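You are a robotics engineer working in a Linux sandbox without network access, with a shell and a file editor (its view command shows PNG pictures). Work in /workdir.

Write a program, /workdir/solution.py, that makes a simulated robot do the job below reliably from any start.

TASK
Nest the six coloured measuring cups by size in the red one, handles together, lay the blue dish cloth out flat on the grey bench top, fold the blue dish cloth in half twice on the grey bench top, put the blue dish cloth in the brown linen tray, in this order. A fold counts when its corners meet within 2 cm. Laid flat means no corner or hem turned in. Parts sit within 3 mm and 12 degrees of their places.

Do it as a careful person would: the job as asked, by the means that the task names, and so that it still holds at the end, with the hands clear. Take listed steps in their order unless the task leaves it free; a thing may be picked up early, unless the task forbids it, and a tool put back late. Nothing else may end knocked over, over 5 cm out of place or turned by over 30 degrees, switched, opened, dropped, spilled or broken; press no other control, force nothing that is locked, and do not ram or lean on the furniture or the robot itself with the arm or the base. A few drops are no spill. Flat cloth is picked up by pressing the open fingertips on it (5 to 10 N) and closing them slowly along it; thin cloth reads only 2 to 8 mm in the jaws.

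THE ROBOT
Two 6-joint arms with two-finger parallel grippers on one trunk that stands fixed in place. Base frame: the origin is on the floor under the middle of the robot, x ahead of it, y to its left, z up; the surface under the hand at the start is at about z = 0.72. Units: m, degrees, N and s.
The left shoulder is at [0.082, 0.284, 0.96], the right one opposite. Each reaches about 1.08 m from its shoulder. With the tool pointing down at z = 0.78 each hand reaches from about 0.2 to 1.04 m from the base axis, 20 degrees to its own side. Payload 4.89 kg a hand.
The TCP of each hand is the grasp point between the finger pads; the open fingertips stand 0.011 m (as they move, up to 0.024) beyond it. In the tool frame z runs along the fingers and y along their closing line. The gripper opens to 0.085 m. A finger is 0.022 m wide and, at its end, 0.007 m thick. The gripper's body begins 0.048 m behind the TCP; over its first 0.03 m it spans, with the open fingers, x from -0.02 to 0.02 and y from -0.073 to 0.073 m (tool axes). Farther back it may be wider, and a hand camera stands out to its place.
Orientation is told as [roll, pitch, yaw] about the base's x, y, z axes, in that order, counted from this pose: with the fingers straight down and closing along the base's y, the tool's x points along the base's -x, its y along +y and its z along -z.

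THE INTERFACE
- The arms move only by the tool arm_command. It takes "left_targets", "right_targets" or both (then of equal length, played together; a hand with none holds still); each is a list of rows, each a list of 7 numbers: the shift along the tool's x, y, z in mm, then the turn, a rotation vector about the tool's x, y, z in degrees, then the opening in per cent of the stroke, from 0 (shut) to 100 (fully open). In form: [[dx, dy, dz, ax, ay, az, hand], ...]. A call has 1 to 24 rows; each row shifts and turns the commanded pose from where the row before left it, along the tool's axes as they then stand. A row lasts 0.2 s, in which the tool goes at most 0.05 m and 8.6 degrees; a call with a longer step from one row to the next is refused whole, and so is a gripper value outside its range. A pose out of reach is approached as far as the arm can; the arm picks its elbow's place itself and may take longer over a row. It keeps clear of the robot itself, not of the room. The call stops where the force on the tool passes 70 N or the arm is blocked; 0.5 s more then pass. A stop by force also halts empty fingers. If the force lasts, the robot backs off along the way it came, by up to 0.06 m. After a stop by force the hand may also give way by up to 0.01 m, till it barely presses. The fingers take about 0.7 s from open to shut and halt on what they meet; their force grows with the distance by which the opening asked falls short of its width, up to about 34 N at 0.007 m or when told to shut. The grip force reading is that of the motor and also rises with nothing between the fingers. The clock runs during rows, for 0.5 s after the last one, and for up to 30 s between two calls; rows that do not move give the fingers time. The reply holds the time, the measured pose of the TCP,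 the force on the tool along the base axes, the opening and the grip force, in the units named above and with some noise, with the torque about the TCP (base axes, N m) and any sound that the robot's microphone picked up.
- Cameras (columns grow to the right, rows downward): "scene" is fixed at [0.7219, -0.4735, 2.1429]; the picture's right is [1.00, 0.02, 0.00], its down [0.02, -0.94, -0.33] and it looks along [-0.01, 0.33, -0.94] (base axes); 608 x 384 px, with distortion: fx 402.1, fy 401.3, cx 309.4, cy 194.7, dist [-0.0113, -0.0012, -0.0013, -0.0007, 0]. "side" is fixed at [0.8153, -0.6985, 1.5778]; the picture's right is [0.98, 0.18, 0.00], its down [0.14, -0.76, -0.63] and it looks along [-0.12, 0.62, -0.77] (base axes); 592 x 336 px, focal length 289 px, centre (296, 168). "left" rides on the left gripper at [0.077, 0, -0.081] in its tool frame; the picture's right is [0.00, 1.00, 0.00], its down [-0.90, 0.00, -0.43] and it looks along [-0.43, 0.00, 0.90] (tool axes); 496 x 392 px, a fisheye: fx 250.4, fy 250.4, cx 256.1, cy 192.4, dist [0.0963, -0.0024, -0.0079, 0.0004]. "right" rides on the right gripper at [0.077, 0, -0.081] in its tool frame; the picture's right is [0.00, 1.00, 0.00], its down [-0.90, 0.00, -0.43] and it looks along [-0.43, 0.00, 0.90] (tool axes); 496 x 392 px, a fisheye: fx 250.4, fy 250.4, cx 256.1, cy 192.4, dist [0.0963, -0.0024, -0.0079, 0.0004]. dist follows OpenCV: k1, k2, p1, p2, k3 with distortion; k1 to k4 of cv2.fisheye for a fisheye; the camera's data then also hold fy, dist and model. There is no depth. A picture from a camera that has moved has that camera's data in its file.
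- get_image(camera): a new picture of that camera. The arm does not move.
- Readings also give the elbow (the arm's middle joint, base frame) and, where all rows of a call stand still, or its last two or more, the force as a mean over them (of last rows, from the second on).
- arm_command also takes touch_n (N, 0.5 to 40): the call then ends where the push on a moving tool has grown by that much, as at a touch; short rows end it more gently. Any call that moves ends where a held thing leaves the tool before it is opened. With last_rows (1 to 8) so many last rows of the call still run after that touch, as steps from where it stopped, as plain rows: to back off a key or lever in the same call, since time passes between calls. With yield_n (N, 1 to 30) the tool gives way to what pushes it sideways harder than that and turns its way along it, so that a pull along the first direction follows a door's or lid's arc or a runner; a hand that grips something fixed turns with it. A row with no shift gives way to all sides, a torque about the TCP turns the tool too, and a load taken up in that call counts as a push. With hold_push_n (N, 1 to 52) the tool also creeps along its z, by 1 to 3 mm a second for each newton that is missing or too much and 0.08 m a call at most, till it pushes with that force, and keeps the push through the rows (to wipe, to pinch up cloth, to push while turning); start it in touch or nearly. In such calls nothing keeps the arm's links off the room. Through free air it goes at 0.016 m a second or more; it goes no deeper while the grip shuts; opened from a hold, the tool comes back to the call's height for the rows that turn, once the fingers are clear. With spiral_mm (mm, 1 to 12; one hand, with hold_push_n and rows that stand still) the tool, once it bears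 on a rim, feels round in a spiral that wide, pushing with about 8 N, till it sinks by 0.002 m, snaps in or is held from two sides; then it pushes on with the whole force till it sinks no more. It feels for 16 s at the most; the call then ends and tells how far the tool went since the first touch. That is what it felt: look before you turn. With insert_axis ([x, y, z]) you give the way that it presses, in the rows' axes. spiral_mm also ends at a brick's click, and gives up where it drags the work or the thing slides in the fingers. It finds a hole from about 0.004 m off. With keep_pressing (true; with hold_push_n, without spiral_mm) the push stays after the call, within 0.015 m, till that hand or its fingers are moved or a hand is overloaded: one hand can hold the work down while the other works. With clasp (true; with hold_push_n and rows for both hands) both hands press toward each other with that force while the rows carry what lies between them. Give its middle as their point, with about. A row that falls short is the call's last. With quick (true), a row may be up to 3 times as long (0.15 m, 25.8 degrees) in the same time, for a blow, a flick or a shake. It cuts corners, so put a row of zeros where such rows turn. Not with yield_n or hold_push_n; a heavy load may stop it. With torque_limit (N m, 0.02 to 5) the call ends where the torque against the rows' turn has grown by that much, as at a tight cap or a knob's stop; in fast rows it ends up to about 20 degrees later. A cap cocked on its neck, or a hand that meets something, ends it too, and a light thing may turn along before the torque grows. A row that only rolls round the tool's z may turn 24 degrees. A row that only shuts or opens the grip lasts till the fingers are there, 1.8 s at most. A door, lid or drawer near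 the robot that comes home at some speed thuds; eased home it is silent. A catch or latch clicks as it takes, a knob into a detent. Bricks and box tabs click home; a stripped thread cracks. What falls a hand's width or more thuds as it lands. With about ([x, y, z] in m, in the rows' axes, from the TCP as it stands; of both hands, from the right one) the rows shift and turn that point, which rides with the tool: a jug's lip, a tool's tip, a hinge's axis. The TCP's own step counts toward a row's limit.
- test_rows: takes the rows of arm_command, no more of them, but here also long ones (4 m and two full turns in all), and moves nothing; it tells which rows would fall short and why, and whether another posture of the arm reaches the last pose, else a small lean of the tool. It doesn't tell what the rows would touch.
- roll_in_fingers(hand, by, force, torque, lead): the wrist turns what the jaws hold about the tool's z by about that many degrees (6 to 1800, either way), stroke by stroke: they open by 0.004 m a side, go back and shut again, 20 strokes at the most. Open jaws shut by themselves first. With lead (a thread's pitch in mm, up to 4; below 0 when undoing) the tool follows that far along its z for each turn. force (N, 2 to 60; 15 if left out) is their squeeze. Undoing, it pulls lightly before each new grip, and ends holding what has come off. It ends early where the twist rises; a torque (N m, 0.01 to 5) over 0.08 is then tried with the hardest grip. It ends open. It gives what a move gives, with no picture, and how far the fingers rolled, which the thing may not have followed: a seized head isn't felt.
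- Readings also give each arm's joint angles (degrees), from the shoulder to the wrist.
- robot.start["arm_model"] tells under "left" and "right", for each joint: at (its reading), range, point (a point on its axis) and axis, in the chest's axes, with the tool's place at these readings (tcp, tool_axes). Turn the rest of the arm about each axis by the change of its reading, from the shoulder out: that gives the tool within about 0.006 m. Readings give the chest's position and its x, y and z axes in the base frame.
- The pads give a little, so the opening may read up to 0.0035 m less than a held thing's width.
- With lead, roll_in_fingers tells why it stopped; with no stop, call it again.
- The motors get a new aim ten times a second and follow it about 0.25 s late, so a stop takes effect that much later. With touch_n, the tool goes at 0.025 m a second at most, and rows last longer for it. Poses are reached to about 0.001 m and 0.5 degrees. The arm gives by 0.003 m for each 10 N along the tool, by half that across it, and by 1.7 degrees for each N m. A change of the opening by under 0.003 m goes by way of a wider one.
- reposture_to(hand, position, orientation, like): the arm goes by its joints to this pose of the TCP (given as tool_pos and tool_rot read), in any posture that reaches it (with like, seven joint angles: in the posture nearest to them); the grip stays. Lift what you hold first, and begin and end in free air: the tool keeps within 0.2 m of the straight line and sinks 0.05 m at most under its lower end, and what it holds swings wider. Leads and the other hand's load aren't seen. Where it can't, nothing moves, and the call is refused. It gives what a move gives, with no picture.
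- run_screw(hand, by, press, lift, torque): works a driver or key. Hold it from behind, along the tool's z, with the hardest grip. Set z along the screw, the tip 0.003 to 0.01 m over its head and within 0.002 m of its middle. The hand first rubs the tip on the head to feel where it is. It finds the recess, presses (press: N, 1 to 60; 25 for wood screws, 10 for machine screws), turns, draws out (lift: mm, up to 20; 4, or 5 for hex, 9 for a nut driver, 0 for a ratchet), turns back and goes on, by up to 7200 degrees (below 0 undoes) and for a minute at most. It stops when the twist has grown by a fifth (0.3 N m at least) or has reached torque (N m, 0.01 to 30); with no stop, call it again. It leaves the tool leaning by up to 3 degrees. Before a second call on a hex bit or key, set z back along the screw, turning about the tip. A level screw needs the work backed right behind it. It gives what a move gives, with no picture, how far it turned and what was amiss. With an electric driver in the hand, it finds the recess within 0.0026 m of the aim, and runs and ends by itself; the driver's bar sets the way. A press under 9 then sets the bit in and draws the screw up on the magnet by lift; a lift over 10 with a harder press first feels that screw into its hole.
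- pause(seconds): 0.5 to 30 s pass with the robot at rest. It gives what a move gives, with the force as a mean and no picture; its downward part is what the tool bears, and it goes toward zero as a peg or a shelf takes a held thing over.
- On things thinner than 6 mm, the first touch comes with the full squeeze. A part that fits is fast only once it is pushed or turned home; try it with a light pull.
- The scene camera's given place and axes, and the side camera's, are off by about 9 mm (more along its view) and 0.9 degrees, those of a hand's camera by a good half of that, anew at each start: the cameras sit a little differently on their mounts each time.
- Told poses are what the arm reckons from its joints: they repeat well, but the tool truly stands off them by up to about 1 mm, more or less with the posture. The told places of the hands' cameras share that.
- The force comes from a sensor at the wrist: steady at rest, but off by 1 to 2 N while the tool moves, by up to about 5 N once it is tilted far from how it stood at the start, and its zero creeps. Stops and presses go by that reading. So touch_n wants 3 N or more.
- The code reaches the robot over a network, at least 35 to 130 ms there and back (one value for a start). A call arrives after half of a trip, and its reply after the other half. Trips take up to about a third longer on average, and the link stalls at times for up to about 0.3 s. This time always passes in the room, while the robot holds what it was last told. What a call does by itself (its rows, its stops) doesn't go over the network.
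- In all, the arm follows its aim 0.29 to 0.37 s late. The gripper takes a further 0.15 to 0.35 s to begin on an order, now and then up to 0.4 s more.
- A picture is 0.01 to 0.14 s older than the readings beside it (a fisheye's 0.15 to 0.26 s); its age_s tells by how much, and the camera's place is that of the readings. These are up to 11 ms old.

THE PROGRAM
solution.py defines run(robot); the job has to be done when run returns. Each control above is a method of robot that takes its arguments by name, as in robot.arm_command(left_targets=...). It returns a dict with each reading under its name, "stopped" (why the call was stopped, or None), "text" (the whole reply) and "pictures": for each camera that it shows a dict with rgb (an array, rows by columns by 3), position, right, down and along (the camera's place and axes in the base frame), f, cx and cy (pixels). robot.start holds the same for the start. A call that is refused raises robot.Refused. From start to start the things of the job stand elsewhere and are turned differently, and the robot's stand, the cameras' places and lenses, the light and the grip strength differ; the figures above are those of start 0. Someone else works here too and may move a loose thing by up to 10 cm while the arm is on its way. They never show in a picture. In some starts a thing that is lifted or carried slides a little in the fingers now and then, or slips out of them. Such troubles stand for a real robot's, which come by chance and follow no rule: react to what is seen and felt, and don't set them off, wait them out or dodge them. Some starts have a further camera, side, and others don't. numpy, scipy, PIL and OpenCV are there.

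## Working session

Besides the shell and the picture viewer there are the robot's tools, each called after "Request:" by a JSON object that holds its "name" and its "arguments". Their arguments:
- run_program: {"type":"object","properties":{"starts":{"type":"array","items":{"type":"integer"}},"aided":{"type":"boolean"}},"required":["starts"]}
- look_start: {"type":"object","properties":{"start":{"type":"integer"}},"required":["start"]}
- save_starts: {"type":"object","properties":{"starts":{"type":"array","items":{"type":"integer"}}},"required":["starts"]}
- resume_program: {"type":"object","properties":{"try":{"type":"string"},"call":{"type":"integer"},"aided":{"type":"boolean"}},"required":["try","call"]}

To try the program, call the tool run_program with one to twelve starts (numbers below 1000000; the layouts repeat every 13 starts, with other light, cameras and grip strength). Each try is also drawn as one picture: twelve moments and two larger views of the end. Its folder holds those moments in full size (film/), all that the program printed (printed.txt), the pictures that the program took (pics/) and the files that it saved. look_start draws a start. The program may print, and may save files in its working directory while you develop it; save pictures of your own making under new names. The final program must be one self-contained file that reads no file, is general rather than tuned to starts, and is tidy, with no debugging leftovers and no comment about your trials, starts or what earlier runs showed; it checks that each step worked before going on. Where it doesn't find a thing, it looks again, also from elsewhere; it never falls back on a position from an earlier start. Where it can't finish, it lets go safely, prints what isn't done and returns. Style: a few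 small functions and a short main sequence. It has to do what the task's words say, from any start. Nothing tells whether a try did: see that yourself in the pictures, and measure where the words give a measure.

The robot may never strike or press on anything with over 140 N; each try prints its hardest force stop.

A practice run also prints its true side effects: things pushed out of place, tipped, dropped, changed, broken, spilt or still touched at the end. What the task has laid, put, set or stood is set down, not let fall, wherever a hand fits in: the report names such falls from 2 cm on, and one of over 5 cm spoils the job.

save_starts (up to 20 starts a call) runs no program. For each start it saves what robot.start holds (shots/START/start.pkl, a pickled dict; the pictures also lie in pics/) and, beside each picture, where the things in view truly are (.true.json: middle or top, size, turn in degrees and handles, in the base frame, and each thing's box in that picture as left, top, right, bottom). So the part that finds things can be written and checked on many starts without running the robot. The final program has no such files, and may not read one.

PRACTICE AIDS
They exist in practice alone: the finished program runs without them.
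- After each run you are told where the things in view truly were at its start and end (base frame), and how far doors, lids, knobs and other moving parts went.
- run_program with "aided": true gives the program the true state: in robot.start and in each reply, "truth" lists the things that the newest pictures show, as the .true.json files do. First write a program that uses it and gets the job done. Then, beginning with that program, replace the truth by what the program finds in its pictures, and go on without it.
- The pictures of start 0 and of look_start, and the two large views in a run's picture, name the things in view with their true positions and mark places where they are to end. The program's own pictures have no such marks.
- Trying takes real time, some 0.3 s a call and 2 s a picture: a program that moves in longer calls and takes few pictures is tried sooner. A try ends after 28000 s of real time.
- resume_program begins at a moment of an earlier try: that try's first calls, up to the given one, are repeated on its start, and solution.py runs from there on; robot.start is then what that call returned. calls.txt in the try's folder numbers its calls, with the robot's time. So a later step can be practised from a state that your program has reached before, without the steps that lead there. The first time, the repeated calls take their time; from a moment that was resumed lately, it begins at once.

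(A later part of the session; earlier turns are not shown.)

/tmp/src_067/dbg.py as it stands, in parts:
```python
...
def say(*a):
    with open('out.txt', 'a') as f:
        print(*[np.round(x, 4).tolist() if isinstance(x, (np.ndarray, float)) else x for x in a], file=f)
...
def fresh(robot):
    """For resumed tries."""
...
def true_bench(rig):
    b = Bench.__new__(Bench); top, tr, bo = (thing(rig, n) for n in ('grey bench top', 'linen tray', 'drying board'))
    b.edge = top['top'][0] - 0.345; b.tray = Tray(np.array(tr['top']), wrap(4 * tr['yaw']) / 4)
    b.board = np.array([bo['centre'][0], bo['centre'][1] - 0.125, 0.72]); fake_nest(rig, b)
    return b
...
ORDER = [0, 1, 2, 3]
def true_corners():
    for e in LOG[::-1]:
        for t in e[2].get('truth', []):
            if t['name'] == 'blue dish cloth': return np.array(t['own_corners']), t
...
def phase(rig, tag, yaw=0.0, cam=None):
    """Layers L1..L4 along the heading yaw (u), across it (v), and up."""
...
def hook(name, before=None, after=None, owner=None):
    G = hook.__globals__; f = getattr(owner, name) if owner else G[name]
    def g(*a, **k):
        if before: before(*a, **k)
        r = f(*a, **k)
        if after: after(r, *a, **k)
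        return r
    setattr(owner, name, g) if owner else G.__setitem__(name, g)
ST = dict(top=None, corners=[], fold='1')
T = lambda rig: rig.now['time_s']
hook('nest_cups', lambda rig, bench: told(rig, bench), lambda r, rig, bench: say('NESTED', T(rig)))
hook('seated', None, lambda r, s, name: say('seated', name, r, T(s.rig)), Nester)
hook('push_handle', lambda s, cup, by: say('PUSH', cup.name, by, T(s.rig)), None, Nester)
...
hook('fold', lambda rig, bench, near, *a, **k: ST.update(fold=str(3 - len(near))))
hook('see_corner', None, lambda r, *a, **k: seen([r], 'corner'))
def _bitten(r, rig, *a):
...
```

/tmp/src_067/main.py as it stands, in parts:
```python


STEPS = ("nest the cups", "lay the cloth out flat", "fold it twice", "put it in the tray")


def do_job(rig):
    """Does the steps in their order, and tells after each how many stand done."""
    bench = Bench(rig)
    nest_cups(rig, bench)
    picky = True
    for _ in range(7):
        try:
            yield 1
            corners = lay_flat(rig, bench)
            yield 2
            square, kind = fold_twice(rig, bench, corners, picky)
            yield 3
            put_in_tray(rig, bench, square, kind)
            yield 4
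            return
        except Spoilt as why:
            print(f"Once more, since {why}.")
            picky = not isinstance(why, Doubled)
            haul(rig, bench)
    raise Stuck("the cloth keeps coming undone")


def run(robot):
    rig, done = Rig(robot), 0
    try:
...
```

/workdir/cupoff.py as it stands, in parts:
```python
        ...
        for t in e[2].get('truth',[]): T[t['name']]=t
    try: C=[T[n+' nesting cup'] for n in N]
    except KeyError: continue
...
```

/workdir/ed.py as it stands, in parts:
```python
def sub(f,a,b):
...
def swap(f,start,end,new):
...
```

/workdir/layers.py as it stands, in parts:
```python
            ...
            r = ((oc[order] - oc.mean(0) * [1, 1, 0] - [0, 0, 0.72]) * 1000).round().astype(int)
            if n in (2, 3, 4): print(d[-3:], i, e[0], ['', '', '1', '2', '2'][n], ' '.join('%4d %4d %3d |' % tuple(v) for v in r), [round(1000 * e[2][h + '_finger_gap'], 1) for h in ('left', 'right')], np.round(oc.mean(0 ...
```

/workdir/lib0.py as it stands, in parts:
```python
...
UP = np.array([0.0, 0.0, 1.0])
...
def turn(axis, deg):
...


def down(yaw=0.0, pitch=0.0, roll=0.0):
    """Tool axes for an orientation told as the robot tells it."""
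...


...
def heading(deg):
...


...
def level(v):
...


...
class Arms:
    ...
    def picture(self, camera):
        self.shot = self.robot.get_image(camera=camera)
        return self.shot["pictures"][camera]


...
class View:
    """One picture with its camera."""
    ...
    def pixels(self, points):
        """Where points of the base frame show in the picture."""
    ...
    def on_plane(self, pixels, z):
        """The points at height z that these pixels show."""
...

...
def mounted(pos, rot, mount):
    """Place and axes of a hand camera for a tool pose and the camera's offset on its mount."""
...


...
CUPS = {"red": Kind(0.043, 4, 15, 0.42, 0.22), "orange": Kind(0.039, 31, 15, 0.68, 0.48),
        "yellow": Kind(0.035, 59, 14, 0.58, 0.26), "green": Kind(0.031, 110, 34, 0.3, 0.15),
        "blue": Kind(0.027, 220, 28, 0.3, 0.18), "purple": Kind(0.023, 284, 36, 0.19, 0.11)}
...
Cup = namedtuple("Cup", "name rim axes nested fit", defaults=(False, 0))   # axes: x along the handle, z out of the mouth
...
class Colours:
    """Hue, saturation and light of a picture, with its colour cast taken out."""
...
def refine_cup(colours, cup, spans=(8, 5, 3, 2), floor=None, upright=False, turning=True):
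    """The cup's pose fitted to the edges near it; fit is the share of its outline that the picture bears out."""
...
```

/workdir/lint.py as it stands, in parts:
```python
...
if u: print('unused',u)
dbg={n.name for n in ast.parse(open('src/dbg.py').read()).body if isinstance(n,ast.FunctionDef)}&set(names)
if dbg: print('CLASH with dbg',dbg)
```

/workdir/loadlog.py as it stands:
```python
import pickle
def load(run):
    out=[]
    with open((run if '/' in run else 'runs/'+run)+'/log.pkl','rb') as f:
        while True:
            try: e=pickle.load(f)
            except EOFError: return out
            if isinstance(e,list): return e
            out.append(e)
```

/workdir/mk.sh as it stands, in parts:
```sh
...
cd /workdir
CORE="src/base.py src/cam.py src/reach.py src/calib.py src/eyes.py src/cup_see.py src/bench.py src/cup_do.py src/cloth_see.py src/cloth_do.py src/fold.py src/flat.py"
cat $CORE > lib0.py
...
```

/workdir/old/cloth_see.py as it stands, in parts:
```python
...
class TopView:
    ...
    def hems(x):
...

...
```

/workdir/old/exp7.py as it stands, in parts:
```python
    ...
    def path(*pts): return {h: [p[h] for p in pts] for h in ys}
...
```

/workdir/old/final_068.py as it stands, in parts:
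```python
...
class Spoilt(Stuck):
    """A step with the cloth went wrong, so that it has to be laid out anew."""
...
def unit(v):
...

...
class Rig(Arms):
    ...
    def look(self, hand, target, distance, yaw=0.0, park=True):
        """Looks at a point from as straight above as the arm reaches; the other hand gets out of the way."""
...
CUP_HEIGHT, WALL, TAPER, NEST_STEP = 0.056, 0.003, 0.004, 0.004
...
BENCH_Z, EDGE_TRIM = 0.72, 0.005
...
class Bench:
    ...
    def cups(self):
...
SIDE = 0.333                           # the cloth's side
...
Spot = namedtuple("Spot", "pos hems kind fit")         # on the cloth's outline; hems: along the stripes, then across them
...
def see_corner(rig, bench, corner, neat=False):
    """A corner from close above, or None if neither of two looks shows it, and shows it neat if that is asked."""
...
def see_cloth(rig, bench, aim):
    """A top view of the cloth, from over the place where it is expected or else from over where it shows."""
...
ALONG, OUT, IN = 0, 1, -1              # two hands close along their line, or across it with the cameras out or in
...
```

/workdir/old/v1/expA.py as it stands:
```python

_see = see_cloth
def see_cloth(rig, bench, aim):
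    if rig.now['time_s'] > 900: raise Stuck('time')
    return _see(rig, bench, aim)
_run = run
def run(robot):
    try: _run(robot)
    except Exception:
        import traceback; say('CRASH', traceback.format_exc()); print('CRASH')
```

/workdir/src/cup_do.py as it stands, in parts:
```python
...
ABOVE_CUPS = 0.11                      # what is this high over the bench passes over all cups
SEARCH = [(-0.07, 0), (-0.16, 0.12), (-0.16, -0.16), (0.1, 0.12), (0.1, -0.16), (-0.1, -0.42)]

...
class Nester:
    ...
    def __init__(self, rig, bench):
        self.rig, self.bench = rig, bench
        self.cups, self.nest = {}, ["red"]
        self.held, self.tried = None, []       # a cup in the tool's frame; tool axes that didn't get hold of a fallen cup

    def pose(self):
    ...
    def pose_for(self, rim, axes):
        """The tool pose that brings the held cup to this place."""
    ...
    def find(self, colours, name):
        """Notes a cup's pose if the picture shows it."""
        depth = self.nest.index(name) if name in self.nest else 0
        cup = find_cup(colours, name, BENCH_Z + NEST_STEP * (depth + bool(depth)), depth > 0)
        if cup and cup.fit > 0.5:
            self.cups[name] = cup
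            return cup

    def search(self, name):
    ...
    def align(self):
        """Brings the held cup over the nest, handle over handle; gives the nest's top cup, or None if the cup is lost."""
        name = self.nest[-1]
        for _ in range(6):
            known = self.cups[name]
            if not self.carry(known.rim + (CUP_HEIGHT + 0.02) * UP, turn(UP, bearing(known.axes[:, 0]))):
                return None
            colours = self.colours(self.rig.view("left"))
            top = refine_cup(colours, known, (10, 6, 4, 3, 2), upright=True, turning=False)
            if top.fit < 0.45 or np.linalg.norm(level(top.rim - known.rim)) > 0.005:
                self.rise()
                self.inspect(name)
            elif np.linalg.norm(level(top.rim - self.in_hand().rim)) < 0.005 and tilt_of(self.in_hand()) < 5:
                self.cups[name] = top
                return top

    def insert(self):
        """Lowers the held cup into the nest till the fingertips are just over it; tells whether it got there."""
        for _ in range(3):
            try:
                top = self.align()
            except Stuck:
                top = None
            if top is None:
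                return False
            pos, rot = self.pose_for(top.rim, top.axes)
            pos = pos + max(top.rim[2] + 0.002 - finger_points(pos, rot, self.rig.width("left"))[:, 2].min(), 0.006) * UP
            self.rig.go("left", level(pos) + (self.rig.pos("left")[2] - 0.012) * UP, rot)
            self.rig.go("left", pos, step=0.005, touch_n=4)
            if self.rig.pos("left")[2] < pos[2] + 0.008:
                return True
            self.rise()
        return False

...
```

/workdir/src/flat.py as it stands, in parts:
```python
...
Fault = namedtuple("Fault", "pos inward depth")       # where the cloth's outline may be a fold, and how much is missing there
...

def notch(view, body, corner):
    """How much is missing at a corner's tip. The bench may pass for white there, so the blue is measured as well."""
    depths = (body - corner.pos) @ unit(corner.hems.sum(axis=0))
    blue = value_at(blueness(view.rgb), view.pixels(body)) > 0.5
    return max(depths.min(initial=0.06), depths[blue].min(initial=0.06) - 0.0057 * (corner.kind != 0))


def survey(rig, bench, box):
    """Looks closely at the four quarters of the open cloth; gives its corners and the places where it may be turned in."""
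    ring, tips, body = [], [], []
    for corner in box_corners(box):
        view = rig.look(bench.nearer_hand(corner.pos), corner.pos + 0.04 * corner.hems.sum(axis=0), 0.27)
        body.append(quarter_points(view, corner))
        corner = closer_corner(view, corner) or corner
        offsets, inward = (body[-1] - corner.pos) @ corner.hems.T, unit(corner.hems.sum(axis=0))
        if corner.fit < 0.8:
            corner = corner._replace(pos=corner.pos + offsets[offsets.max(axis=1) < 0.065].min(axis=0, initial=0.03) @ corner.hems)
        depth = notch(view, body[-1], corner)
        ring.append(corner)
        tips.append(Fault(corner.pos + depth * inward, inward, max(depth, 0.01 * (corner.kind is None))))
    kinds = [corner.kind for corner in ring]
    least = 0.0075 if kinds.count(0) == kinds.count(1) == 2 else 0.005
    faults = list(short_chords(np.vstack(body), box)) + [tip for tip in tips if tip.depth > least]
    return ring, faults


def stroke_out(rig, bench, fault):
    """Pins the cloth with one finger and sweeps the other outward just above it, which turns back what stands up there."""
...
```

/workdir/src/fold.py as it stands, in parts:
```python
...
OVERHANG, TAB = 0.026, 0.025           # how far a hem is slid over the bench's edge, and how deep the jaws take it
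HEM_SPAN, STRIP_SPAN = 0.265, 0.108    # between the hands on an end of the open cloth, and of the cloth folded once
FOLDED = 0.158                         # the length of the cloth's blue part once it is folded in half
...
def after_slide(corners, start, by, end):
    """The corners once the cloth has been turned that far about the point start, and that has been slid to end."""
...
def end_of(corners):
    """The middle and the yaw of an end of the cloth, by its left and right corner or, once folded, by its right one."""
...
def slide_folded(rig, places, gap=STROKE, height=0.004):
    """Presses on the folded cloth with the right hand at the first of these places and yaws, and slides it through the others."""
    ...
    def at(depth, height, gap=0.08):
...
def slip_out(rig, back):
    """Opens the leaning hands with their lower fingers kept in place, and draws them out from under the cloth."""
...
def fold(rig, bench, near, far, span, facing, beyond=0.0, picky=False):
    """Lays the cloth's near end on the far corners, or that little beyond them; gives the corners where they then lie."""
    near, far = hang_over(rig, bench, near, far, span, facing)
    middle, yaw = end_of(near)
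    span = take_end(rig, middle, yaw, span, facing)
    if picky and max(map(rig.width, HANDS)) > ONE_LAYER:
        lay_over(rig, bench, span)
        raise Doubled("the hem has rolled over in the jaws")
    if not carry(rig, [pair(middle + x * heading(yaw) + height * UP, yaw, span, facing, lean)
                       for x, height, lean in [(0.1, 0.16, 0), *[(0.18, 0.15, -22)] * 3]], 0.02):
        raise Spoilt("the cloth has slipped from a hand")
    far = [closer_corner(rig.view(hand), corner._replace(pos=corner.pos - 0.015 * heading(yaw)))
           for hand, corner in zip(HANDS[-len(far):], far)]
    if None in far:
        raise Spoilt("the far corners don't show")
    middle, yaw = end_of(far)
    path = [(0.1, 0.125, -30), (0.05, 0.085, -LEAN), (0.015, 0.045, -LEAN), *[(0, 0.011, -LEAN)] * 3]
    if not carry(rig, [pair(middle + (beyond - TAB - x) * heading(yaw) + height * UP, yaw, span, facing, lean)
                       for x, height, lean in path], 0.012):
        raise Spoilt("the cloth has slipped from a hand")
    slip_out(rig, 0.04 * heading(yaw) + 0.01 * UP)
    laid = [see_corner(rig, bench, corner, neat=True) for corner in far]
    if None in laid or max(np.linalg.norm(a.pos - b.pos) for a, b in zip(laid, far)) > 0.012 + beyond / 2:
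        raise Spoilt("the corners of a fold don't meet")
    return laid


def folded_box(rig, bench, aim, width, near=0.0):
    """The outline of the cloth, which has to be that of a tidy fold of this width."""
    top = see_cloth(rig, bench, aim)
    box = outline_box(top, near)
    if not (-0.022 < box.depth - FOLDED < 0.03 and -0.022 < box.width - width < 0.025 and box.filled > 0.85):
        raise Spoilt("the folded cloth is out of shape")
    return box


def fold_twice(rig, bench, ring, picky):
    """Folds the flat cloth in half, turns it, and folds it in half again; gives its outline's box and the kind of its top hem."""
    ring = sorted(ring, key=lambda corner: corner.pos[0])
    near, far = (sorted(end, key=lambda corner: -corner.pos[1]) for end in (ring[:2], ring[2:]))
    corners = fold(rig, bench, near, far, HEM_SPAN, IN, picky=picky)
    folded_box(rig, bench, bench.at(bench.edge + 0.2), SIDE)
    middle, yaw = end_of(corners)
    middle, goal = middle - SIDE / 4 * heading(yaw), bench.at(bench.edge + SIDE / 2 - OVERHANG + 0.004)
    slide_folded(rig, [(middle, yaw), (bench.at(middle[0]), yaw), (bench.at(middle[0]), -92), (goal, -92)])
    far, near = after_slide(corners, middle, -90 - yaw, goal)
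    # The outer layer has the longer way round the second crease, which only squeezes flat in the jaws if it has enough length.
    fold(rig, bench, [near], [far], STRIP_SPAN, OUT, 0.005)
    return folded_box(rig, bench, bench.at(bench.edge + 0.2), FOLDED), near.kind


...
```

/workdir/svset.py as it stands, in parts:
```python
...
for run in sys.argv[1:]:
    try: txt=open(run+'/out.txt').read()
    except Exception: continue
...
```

```bash
cd /workdir && cat > drift.py <<'E'
import sys,re,pickle,os,numpy as np
from loadlog import load
from lib0 import *
N=list(CUPS)
if not os.path.exists('driftset.pkl'):
    S=[]
    for run in sys.argv[1:]:
        try: L=load(run); txt=open(run+'/out.txt').read()
        except Exception: continue
        for m in re.finditer(r'seated (\w+) True ([\d.]+)',txt):
            e=[e for e in L if e[1]=='left' and abs(e[2]['time_s']-float(m[2]))<0.3]
            if not e: continue
            e=e[-1][2]; T={t['name']:t for t in e['truth']}
            if m[1]+' nesting cup' not in T or 'red nesting cup' not in T: continue
            S.append((run[5:],m[1],e['pictures']['left'],e['left_tool_pos'],e['left_tool_rot'],e['mount'][0],T['red nesting cup'],T[m[1]+' nesting cup']))
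    pickle.dump(S,open('driftset.pkl','wb'))
S=pickle.load(open('driftset.pkl','rb'))
def cup_of(name,t,nested):
    i=N.index(name); h=heading(t['yaw'])
    return Cup(name,np.array(t['centre'])-(0.055+0.004*i)/2*h+0.028*UP,turn(UP,t['yaw']),nested)
R=[]; rng=np.random.default_rng(0)
for run,name,pic,pos,rot,mount,tr,tt in S:
    v=View(pic); v.pos,v.axes=mounted(np.array(pos),down(rot[2],rot[1],rot[0]),mount); col=Colours(v)
    r0,t0=cup_of('red',tr,False),cup_of(name,tt,True); n=rng.normal(0,0.001,3)
    top=refine_cup(col,t0._replace(rim=t0.rim+n),(6,4,3,2))
    guess=r0._replace(rim=top.rim-0.004*N.index(name)*UP)
    out=[]
    for nested in (False,True):
        red=refine_cup(col,guess._replace(nested=nested),(6,4,3,2),upright=True,turning=False)
        a=level(top.rim-red.rim)
        b=level(top.rim-v.on_plane(v.pixels(red.rim),guess.rim[2]))
        out+=[*(a-level(t0.rim-r0.rim))[:2]*1000,*(b-level(t0.rim-r0.rim))[:2]*1000,red.fit,(red.rim[2]-guess.rim[2])*1000]
    R.append([N.index(name),*out])
R=np.array(R); np.set_printoptions(precision=2,suppress=True,linewidth=200)
for k in range(1,6):
    r=R[R[:,0]==k,1:]; print(k,len(r),'mean',r.mean(0),'\n     std ',r.std(0),'\n     max ',np.abs(r).max(0), r[:,[4,10]].min(0))
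E
time python drift.py runs/060_* runs/063_* runs/067_*
```

```text
1 36 mean [-0.18 -0.03 -0.19 -0.04  0.47  2.81 -0.18 -0.03 -0.19 -0.04  0.47  2.81] 
     std  [0.4  0.3  0.42 0.31 0.07 1.17 0.4  0.3  0.42 0.31 0.07 1.17] 
     max  [0.99 0.67 1.   0.69 0.66 4.75 0.99 0.67 1.   0.69 0.66 4.75] [0.4 0.4]
2 36 mean [-0.2   0.08 -0.21  0.07  0.46  3.11 -0.2   0.08 -0.21  0.07  0.46  3.11] 
     std  [0.4  0.42 0.4  0.39 0.07 1.25 0.4  0.42 0.4  0.39 0.07 1.25] 
     max  [1.31 0.98 1.34 0.98 0.6  5.27 1.31 0.98 1.34 0.98 0.6  5.27] [0.27 0.27]
3 36 mean [-0.17 -0.   -0.17 -0.02  0.46  2.71 -0.17 -0.   -0.17 -0.02  0.46  2.71] 
     std  [0.46 0.46 0.46 0.45 0.06 1.46 0.46 0.46 0.46 0.45 0.06 1.46] 
     max  [1.13 1.09 1.04 1.01 0.57 5.39 1.13 1.09 1.04 1.01 0.57 5.39] [0.33 0.33]
4 36 mean [-0.14  0.08 -0.14  0.07  0.47  3.67 -0.14  0.08 -0.14  0.07  0.47  3.67] 
     std  [0.32 0.44 0.33 0.43 0.06 1.34 0.32 0.44 0.33 0.43 0.06 1.34] 
     max  [0.72 1.15 0.76 1.08 0.6  5.83 0.72 1.15 0.76 1.08 0.6  5.83] [0.39 0.39]
5 36 mean [-0.06  0.2  -0.06  0.19  0.46  4.52 -0.06  0.2  -0.06  0.19  0.46  4.52] 
     std  [0.48 0.36 0.48 0.33 0.06 1.41 0.48 0.36 0.48 0.33 0.06 1.41] 
     max  [1.61 0.9  1.56 0.89 0.61 6.84 1.61 0.9  1.56 0.89 0.61 6.84] [0.23 0.23]
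real	0m18.784s
user	0m16.695s
sys	0m1.883s
```

```bash
cd /workdir && grep -n get_image runs/068_start303/calls.txt | tail -22; sed -n 268,282p runs/068_start303/calls.txt; cat src/expR.py src/expA.py; for s in 300 301 302 304 305 306 307 308 309 310 311; do echo -n "$s: "; ls runs/068_start$s/pics/*.png | tail -19 | xargs -n1 basename | sed 's/\.png//; s/_left/l/; s/_right/r/' | tr '\n' ' '; echo; done
```

```text
247:247 552.4 s get_image
249:249 555.0 s get_image
251:251 558.7 s get_image
257:257 572.4 s get_image
259:259 576.1 s get_image
261:261 579.7 s get_image
263:263 582.9 s get_image
271:271 604.1 s get_image
272:272 604.3 s get_image
276:276 618.8 s get_image
278:278 622.6 s get_image
280:280 625.5 s get_image
286:286 641.9 s get_image
288:288 644.8 s get_image
294:294 658.0 s get_image
296:296 660.9 s get_image
304:304 682.0 s get_image
308:308 696.2 s get_image
310:310 699.1 s get_image
312:312 701.9 s get_image
331:331 765.8 s get_image
333:333 768.6 s get_image
268 598.9 s arm_command
269 600.4 s arm_command
270 604.0 s arm_command
271 604.1 s get_image
272 604.3 s get_image
273 609.5 s arm_command
274 615.3 s arm_command
275 618.7 s arm_command
276 618.8 s get_image
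277 622.5 s arm_command
278 622.6 s get_image
279 625.4 s arm_command
280 625.5 s get_image
281 628.4 s arm_command
282 634.1 s arm_command

def run(robot):
    rig = fresh(robot); bench = true_bench(rig); ST['fold'] = '2'
    square = folded_box(rig, bench, bench.at(bench.edge + 0.2), FOLDED)
    ORDER[:] = np.argsort(true_corners()[0][:, 2])[[1, 0, 3, 2]]
    try: put_in_tray(rig, bench, square, 0)
    except Spoilt: pass
    G = put_in_tray.__globals__; see = G['see_cloth']; n = [0]
    def limited(*a):
        n[0] += 1
        if n[0] > 4: raise Stuck('enough')
        return see(*a)
    G['see_cloth'] = limited
    haul(rig, bench)
    try: lay_flat(rig, bench)
    except Stuck as why: print(why)

_see = see_cloth
def see_cloth(rig, bench, aim):
    if rig.now['time_s'] > 1300: raise Stuck('time')
    return _see(rig, bench, aim)
_run = run
def run(robot):
    try: _run(robot)
    except Exception:
        import traceback; say('CRASH', traceback.format_exc()); print('CRASH')
300: 260r 262l 268l 271r 273l 275r 284l 285r 289l 291r 293r 300r 302r 311r 315r 317r 319r 339r 341r 
301: 207l 210r 212l 214r 223l 224r 228l 231r 233r 240r 242r 249r 251r 260r 264r 266r 268r 287r 290r 
302: 319l 322r 324l 326r 334l 335r 340l 342r 344r 351r 353r 359r 361r 370r 374r 376r 378r 396r 398r 
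304: 340r 342l 349l 351r 353l 355r 363l 364r 369l 371r 373r 379r 381r 390r 394r 396r 398r 417r 419r 
305: 278r 280l 286l 289r 291l 293r 301l 302r 307l 309r 311r 318r 320r 329r 333r 335r 337r 356r 358r 
306: 318r 320l 326l 328r 330l 332r 341l 342r 346l 348r 350r 357r 359r 368r 372r 374r 376r 397r 399r 
307: 202r 205l 211l 213r 216l 218r 227l 228r 232l 235r 237r 243r 246r 254r 259r 261r 263r 283r 285r 
308: 197r 199l 206l 208r 211l 213r 222l 223r 228l 230r 232r 240r 242r 251r 255r 258r 260r 279r 281r 
309: 202r 204l 210l 213r 215l 217r 226l 227r 232l 234r 236r 242r 245r 253r 258r 260r 262r 282r 284r 
310: 281r 283l 289l 291r 293l 296r 304l 305r 310l 312r 314r 320r 322r 331r 335r 338r 340r 359r 361r 
311: 288r 290l 296l 298r 301l 303r 311l 312r 317l 319r 321r 328r 330r 338r 343r 345r 347r 366r 368r 
```

```bash
cd /workdir && python pv.py 1.9 8 205,65,305,150 runs/068_start300 289 291 runs/068_start301 228 231 runs/068_start302 340 342 runs/068_start304 369 371 runs/068_start305 307 309 runs/068_start306 346 348 runs/068_start307 232 235 runs/068_start308 228 230 runs/068_start309 232 234 runs/068_start310 310 312 runs/068_start311 317 319 runs/068_start303 322 324
```

```text
(no output)
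```

View /workdir/view/a.png

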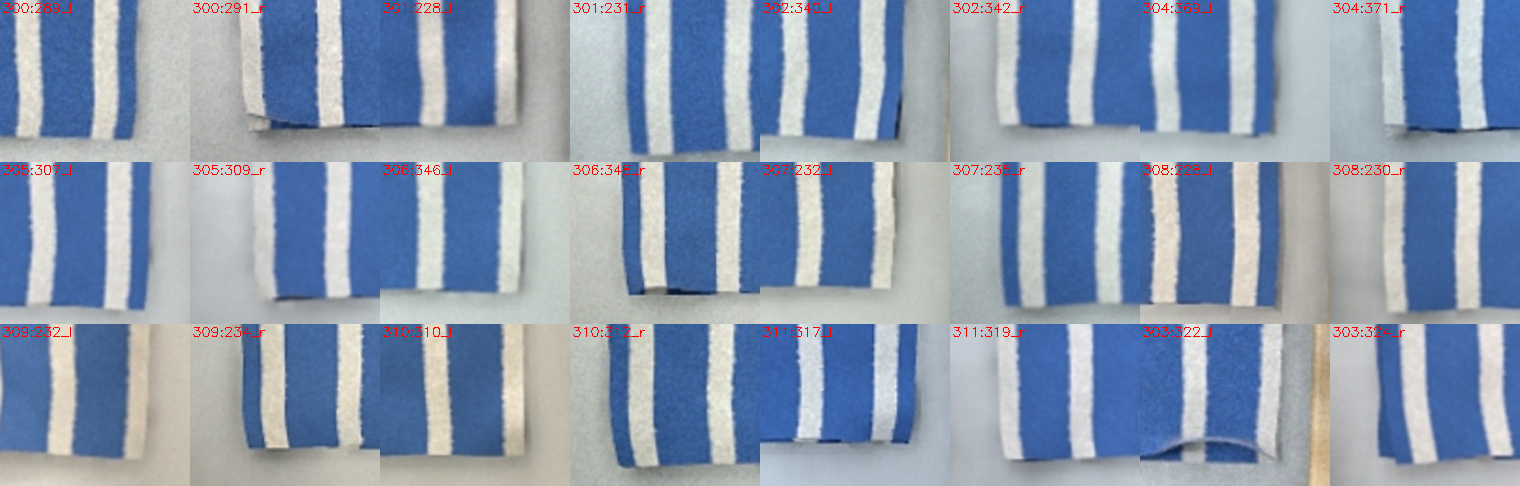

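```bash
cd /workdir && cat > /tmp/e.py <<'E'
from ed import *
swap('src/fold.py','''    slip_out(rig, 0.04 * heading(yaw) + 0.01 * UP)
    laid =''','''def folded_box(''','''    slip_out(rig, 0.04 * heading(yaw) + 0.01 * UP)
    return far


def met(rig, bench, far, within):
    """The corners on top of a fold, which have to lie neatly and within that distance of the far ones."""
    laid = [see_corner(rig, bench, corner, neat=True) for corner in far]
    if None in laid or max(np.linalg.norm(a.pos - b.pos) for a, b in zip(laid, far)) > within:
        raise Spoilt("the corners of a fold don't meet")
    return laid


''')
sub('src/fold.py','''or that little beyond them; gives the corners where they then lie."""''','''or that little beyond them; gives the far corners."""''')
sub('src/fold.py','''    corners = fold(rig, bench, near, far, HEM_SPAN, IN, picky=picky)
''','''    corners = fold(rig, bench, near, far, HEM_SPAN, IN, picky=picky)
    # A tip that the jaws have bent up hardly shows from above, and the second fold would turn it in.
    for corner in corners:
        stroke_out(rig, bench, tip_fault(corner, 0.02))
    corners = met(rig, bench, corners, 0.012)
''')
sub('src/fold.py','''    fold(rig, bench, [near], [far], STRIP_SPAN, OUT, 0.005)
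''','''    met(rig, bench, fold(rig, bench, [near], [far], STRIP_SPAN, OUT, 0.005), 0.0145)
''')
sub('src/flat.py','''def notch(view''','''def tip_fault(corner, depth):
    inward = unit(corner.hems.sum(axis=0))
    return Fault(corner.pos + depth * inward, inward, depth)


def notch(view''')
sub('src/flat.py','''        offsets, inward = (body[-1] - corner.pos) @ corner.hems.T, unit(corner.hems.sum(axis=0))
''','''        offsets = (body[-1] - corner.pos) @ corner.hems.T
''')
sub('src/flat.py','''        depth = notch(view, body[-1], corner)
        ring.append(corner)
        tips.append(Fault(corner.pos + depth * inward, inward, max(depth, 0.01 * (corner.kind is None))))
''','''        tip = tip_fault(corner, notch(view, body[-1], corner))
        ring.append(corner)
        tips.append(tip._replace(depth=max(tip.depth, 0.01 * (corner.kind is None))))
''')
sub('src/cup_do.py','''CUP_HEIGHT + 0.02) * UP, turn''','''CUP_HEIGHT + 0.02) * UP, turn''')
sub('src/cup_do.py','''SEARCH = [''','''PLAY = 0.0012                          # between a nested cup and the one round it
SEARCH = [''')
sub('src/cup_do.py','''        self.cups, self.nest = {}, ["red"]
''','''        self.cups, self.nest = {}, ["red"]
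        self.drift = np.zeros(3)               # of the nest's top cup from the red one's axis
''')
sub('src/cup_do.py','''            pos, rot = self.pose_for(top.rim, top.axes)
''','''            pos, rot = self.pose_for(top.rim - self.drift.clip(-PLAY, PLAY), top.axes)
''')
sub('src/cup_do.py','''                self.cups[name] = cup
                return True
''','''                red = cup._replace(name="red", rim=cup.rim - NEST_STEP * len(self.nest) * UP)
                red = refine_cup(colours, red, (6, 4, 3, 2), upright=True, turning=False)
                self.cups[name], self.drift = cup, level(cup.rim - red.rim)
                return True
''')
sub('src/dbg.py',"""hook('seated', None, lambda r, s, name: say('seated', name, r, T(s.rig)), Nester)""","""hook('seated', None, lambda r, s, name: say('seated', name, r, T(s.rig), (s.drift[:2] * 1000).round(1)), Nester)""")
sub('src/dbg.py',"""hook('see_corner', None""","""def _folded(r, rig, *a, **k):
    if ST['fold'] == '1': rig.look('right', np.mean([c.pos for c in r], axis=0), 0.4); phase(rig, 'let1')
hook('fold', None, _folded)
hook('stroke_out', None, lambda r, rig, *a: say('stroked', T(rig)))
hook('see_corner', None""")
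E
PYTHONPATH=. python /tmp/e.py
cat > src/expS.py <<'E'

def run(robot):
    rig = fresh(robot); bench = true_bench(rig); ST['fold'] = '1'
    see_cloth(rig, bench, bench.at(bench.edge + 0.2))
    oc = true_corners()[0]; side = np.argsort(-oc[:, 1]).reshape(2, 2); l, r = (s[np.argsort(-oc[s, 2])] for s in side)
    ORDER[:] = [l[0], l[1], r[1], r[0]]; say('ORDER', ORDER, oc[ORDER]); phase(rig, 'let1')
    far = [Spot(level(oc[i]) + BENCH_Z * UP, np.array([heading(180), heading(a)]), 0, 1) for i, a in ((l[1], -90), (r[1], 90))]
    corners = [see_corner(rig, bench, c) for c in far]
    for corner in corners:
        stroke_out(rig, bench, tip_fault(corner, 0.02))
    corners = met(rig, bench, corners, 0.012)
    folded_box(rig, bench, bench.at(bench.edge + 0.2), SIDE)
    middle, yaw = end_of(corners)
    middle, goal = middle - SIDE / 4 * heading(yaw), bench.at(bench.edge + SIDE / 2 - OVERHANG + 0.004)
    slide_folded(rig, [(middle, yaw), (bench.at(middle[0]), yaw), (bench.at(middle[0]), -92), (goal, -92)])
    far, near = after_slide(corners, middle, -90 - yaw, goal)
    met(rig, bench, fold(rig, bench, [near], [far], STRIP_SPAN, OUT, 0.005), 0.0145)
    folded_box(rig, bench, bench.at(bench.edge + 0.2), FOLDED)
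E
sed -n '/^def fold(/,/^def onset/p' src/fold.py | tail -52; ./mk.sh src/main.py src/dbg.py src/expM.py; python mock.py 4 flat | tail -5; ./mk.sh src/main.py src/dbg.py src/expS.py
```

```text
                       for x, height, lean in [(0.1, 0.16, 0), *[(0.18, 0.15, -22)] * 3]], 0.02):
        raise Spoilt("the cloth has slipped from a hand")
    far = [closer_corner(rig.view(hand), corner._replace(pos=corner.pos - 0.015 * heading(yaw)))
           for hand, corner in zip(HANDS[-len(far):], far)]
    if None in far:
        raise Spoilt("the far corners don't show")
    middle, yaw = end_of(far)
    path = [(0.1, 0.125, -30), (0.05, 0.085, -LEAN), (0.015, 0.045, -LEAN), *[(0, 0.011, -LEAN)] * 3]
    if not carry(rig, [pair(middle + (beyond - TAB - x) * heading(yaw) + height * UP, yaw, span, facing, lean)
                       for x, height, lean in path], 0.012):
        raise Spoilt("the cloth has slipped from a hand")
    slip_out(rig, 0.04 * heading(yaw) + 0.01 * UP)
    return far


def met(rig, bench, far, within):
    """The corners on top of a fold, which have to lie neatly and within that distance of the far ones."""
    laid = [see_corner(rig, bench, corner, neat=True) for corner in far]
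    if None in laid or max(np.linalg.norm(a.pos - b.pos) for a, b in zip(laid, far)) > within:
        raise Spoilt("the corners of a fold don't meet")
    return laid


def folded_box(rig, bench, aim, width, near=0.0):
    """The outline of the cloth, which has to be that of a tidy fold of this width."""
    top = see_cloth(rig, bench, aim)
    box = outline_box(top, near)
    if not (-0.022 < box.depth - FOLDED < 0.03 and -0.022 < box.width - width < 0.025 and box.filled > 0.85):
        raise Spoilt("the folded cloth is out of shape")
    return box


def fold_twice(rig, bench, ring, picky):
    """Folds the flat cloth in half, turns it, and folds it in half again; gives its outline's box and the kind of its top hem."""
    ring = sorted(ring, key=lambda corner: corner.pos[0])
    near, far = (sorted(end, key=lambda corner: -corner.pos[1]) for end in (ring[:2], ring[2:]))
    corners = fold(rig, bench, near, far, HEM_SPAN, IN, picky=picky)
    # A tip that the jaws have bent up hardly shows from above, and the second fold would turn it in.
    for corner in corners:
        stroke_out(rig, bench, tip_fault(corner, 0.02))
    corners = met(rig, bench, corners, 0.012)
    folded_box(rig, bench, bench.at(bench.edge + 0.2), SIDE)
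    middle, yaw = end_of(corners)
    middle, goal = middle - SIDE / 4 * heading(yaw), bench.at(bench.edge + SIDE / 2 - OVERHANG + 0.004)
    slide_folded(rig, [(middle, yaw), (bench.at(middle[0]), yaw), (bench.at(middle[0]), -92), (goal, -92)])
    far, near = after_slide(corners, middle, -90 - yaw, goal)
    # The outer layer has the longer way round the second crease, which only squeezes flat in the jaws if it has enough length.
    met(rig, bench, fold(rig, bench, [near], [far], STRIP_SPAN, OUT, 0.005), 0.0145)
    return folded_box(rig, bench, bench.at(bench.edge + 0.2), FOLDED), near.kind


def onset(offsets):
CLASH with dbg {'folded_box'}
calls 83 time 248
CLASH with dbg {'folded_box'}
```

Request:
{"name": "resume_program", "arguments": {"try": "068_start303", "call": 280, "aided": true}}

```text
start 303: the program ran to its end; ended at 736 s after 48 calls; force stops 0; side effects: none; picture: runs/069_start303/film.png
truly, at the start (base frame, m): orange nesting cup middle [0.889, 0.425, 0.76], turned 139.0 degrees; yellow nesting cup middle [0.608, 0.478, 0.747], turned 95.0 degrees; green nesting cup middle [0.946, 0.225, 0.748], turned -94.0 degrees; blue nesting cup middle [0.722, 0.42, 0.76], turned 100.0 degrees; purple nesting cup middle [0.671, 0.255, 0.76], turned 90.0 degrees; blue dish cloth middle [0.816, -0.108, 0.741], its own corners [[0.771, -0.133, 0.721], [0.848, -0.199, 0.721], [0.855, -0.168, 0.724], [0.787, 0.044, 0.721]], 23% lying open; grey bench top top [0.889, -0.04, 0.72], turned -90.0 degrees; linen tray top [0.884, -0.346, 0.725], turned -101.0 degrees; drying board middle [0.744, 0.295, 0.726], turned -90.0 degrees; red nesting cup middle [0.775, 0.245, 0.76], turned 90.0 degrees
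truly, at the end (base frame, m): orange nesting cup middle [0.775, 0.246, 0.764], turned 90.0 degrees; yellow nesting cup middle [0.775, 0.249, 0.768], turned 90.0 degrees; green nesting cup middle [0.775, 0.251, 0.772], turned 90.0 degrees; blue nesting cup middle [0.775, 0.253, 0.776], turned 90.0 degrees; purple nesting cup middle [0.775, 0.255, 0.78], turned 90.0 degrees; blue dish cloth middle [0.76, -0.027, 0.724], its own corners [[0.842, -0.105, 0.727], [0.834, -0.111, 0.721], [0.837, -0.113, 0.723], [0.841, -0.106, 0.723]], 26% lying open; grey bench top top [0.889, -0.04, 0.72], turned -90.0 degrees; linen tray top [0.884, -0.346, 0.725], turned -101.0 degrees; drying board middle [0.744, 0.295, 0.726], turned -90.0 degrees; red nesting cup middle [0.775, 0.245, 0.76], turned 90.0 degrees
```

```bash
cd /workdir && cat runs/069_*/out.txt | cut -c1-220
```

```text
ORDER [np.int64(2), np.int64(1), np.int64(0), np.int64(3)] [[0.832, 0.152, 0.736], [0.835, 0.153, 0.721], [0.832, -0.18, 0.721], [0.836, -0.171, 0.725]]
PH #2 let1     -3   -1  15 |    4    9   4 | 15 [85.3, 84.9] 0.74 634.0
CN #3 corner [0.834 0.153] yaw -1.7 fit 0.98 err [[-1, 0], [2, 1]]
CN #4 corner [ 0.834 -0.171] yaw 6.4 fit 0.91 err [[2, 9], [-2, 0]]
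stroke [0.82, 0.139] -137 0.02 641.9
stroked 654.8
stroke [0.819, -0.159] 141 0.02 654.8
stroked 667.3
CN #5 corner [0.834 0.159] yaw 1.3 fit 0.99 err [[-3, 4], [-5, 1]]
CN #6 corner [ 0.833 -0.172] yaw 3.1 fit 0.90 err [[2, 8], [-2, 0]]
SEE 0 #7 box t 677.2 area 0.479 [] ('open', 0.51, [5, 10, 327, 330, 335, 338], 0.733) None
BOX box [0.749, -0.013] yaw -1.1 depth 0.168 width 0.329 filled 0.96 [[0.831, -0.18, 0.721], [0.837, 0.155, 0.721], [0.839, 0.158, 0.725], [0.835, -0.172, 0.725]]
PH #7 fold1     2    3   4 |    4    8   4 | 9 [58.0, 70.1] 0.733 677.2
CN #8 corner [ 0.852 -0.105] yaw 0.3 fit 0.98 err [[1, 5], [-2, 6]]
CN #9 corner [ 0.524 -0.102] yaw 2.2 fit 0.98 err [[2, -3], [-4, 0]]
TAB 2 True [2.5, 2.8] 711.2
taut 0.108 0.1084 stopped in row 2 (left hand): the force on the tool changed by as much as was asked; the commanded pose now lies on the row's line, as far along as the tool got
PH #10 bit2    141   -7   6 |  139   -5   1 | -141    6  73 | -139    5  71 | 290 [2.5, 2.8] 0.793 714.1
PH #12 laid2     8   -5   3 |    5   -3   1 |   -6    4  36 |   -7    3  31 | 37 [2.5, 2.8] 0.756 723.3
CN #13 corner [ 0.84  -0.109] yaw 1.0 fit 0.95 err [[-2, -4], [6, 2], [3, 4], [-1, -3]]
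SEE 1 #14 box t 735.7 area 0.250 [] ('open', 0.26, [4, 4, 8, 9, 10, 12], 0.742) None
BOX box [0.757, -0.021] yaw -1.0 depth 0.170 width 0.172 filled 0.95 [[0.842, -0.105, 0.727], [0.834, -0.111, 0.721], [0.837, -0.113, 0.723], [0.841, -0.106, 0.723]]
PH #14 fold2    -2   -4   3 |   -5   -2   1 |    3    4   7 |    2    3   3 | 12 [40.3, 39.7] 0.742 735.7
```

```bash
cd /workdir && ./mk.sh src/main.py src/dbg.py src/expA.py
```

```text
CLASH with dbg {'folded_box'}
```

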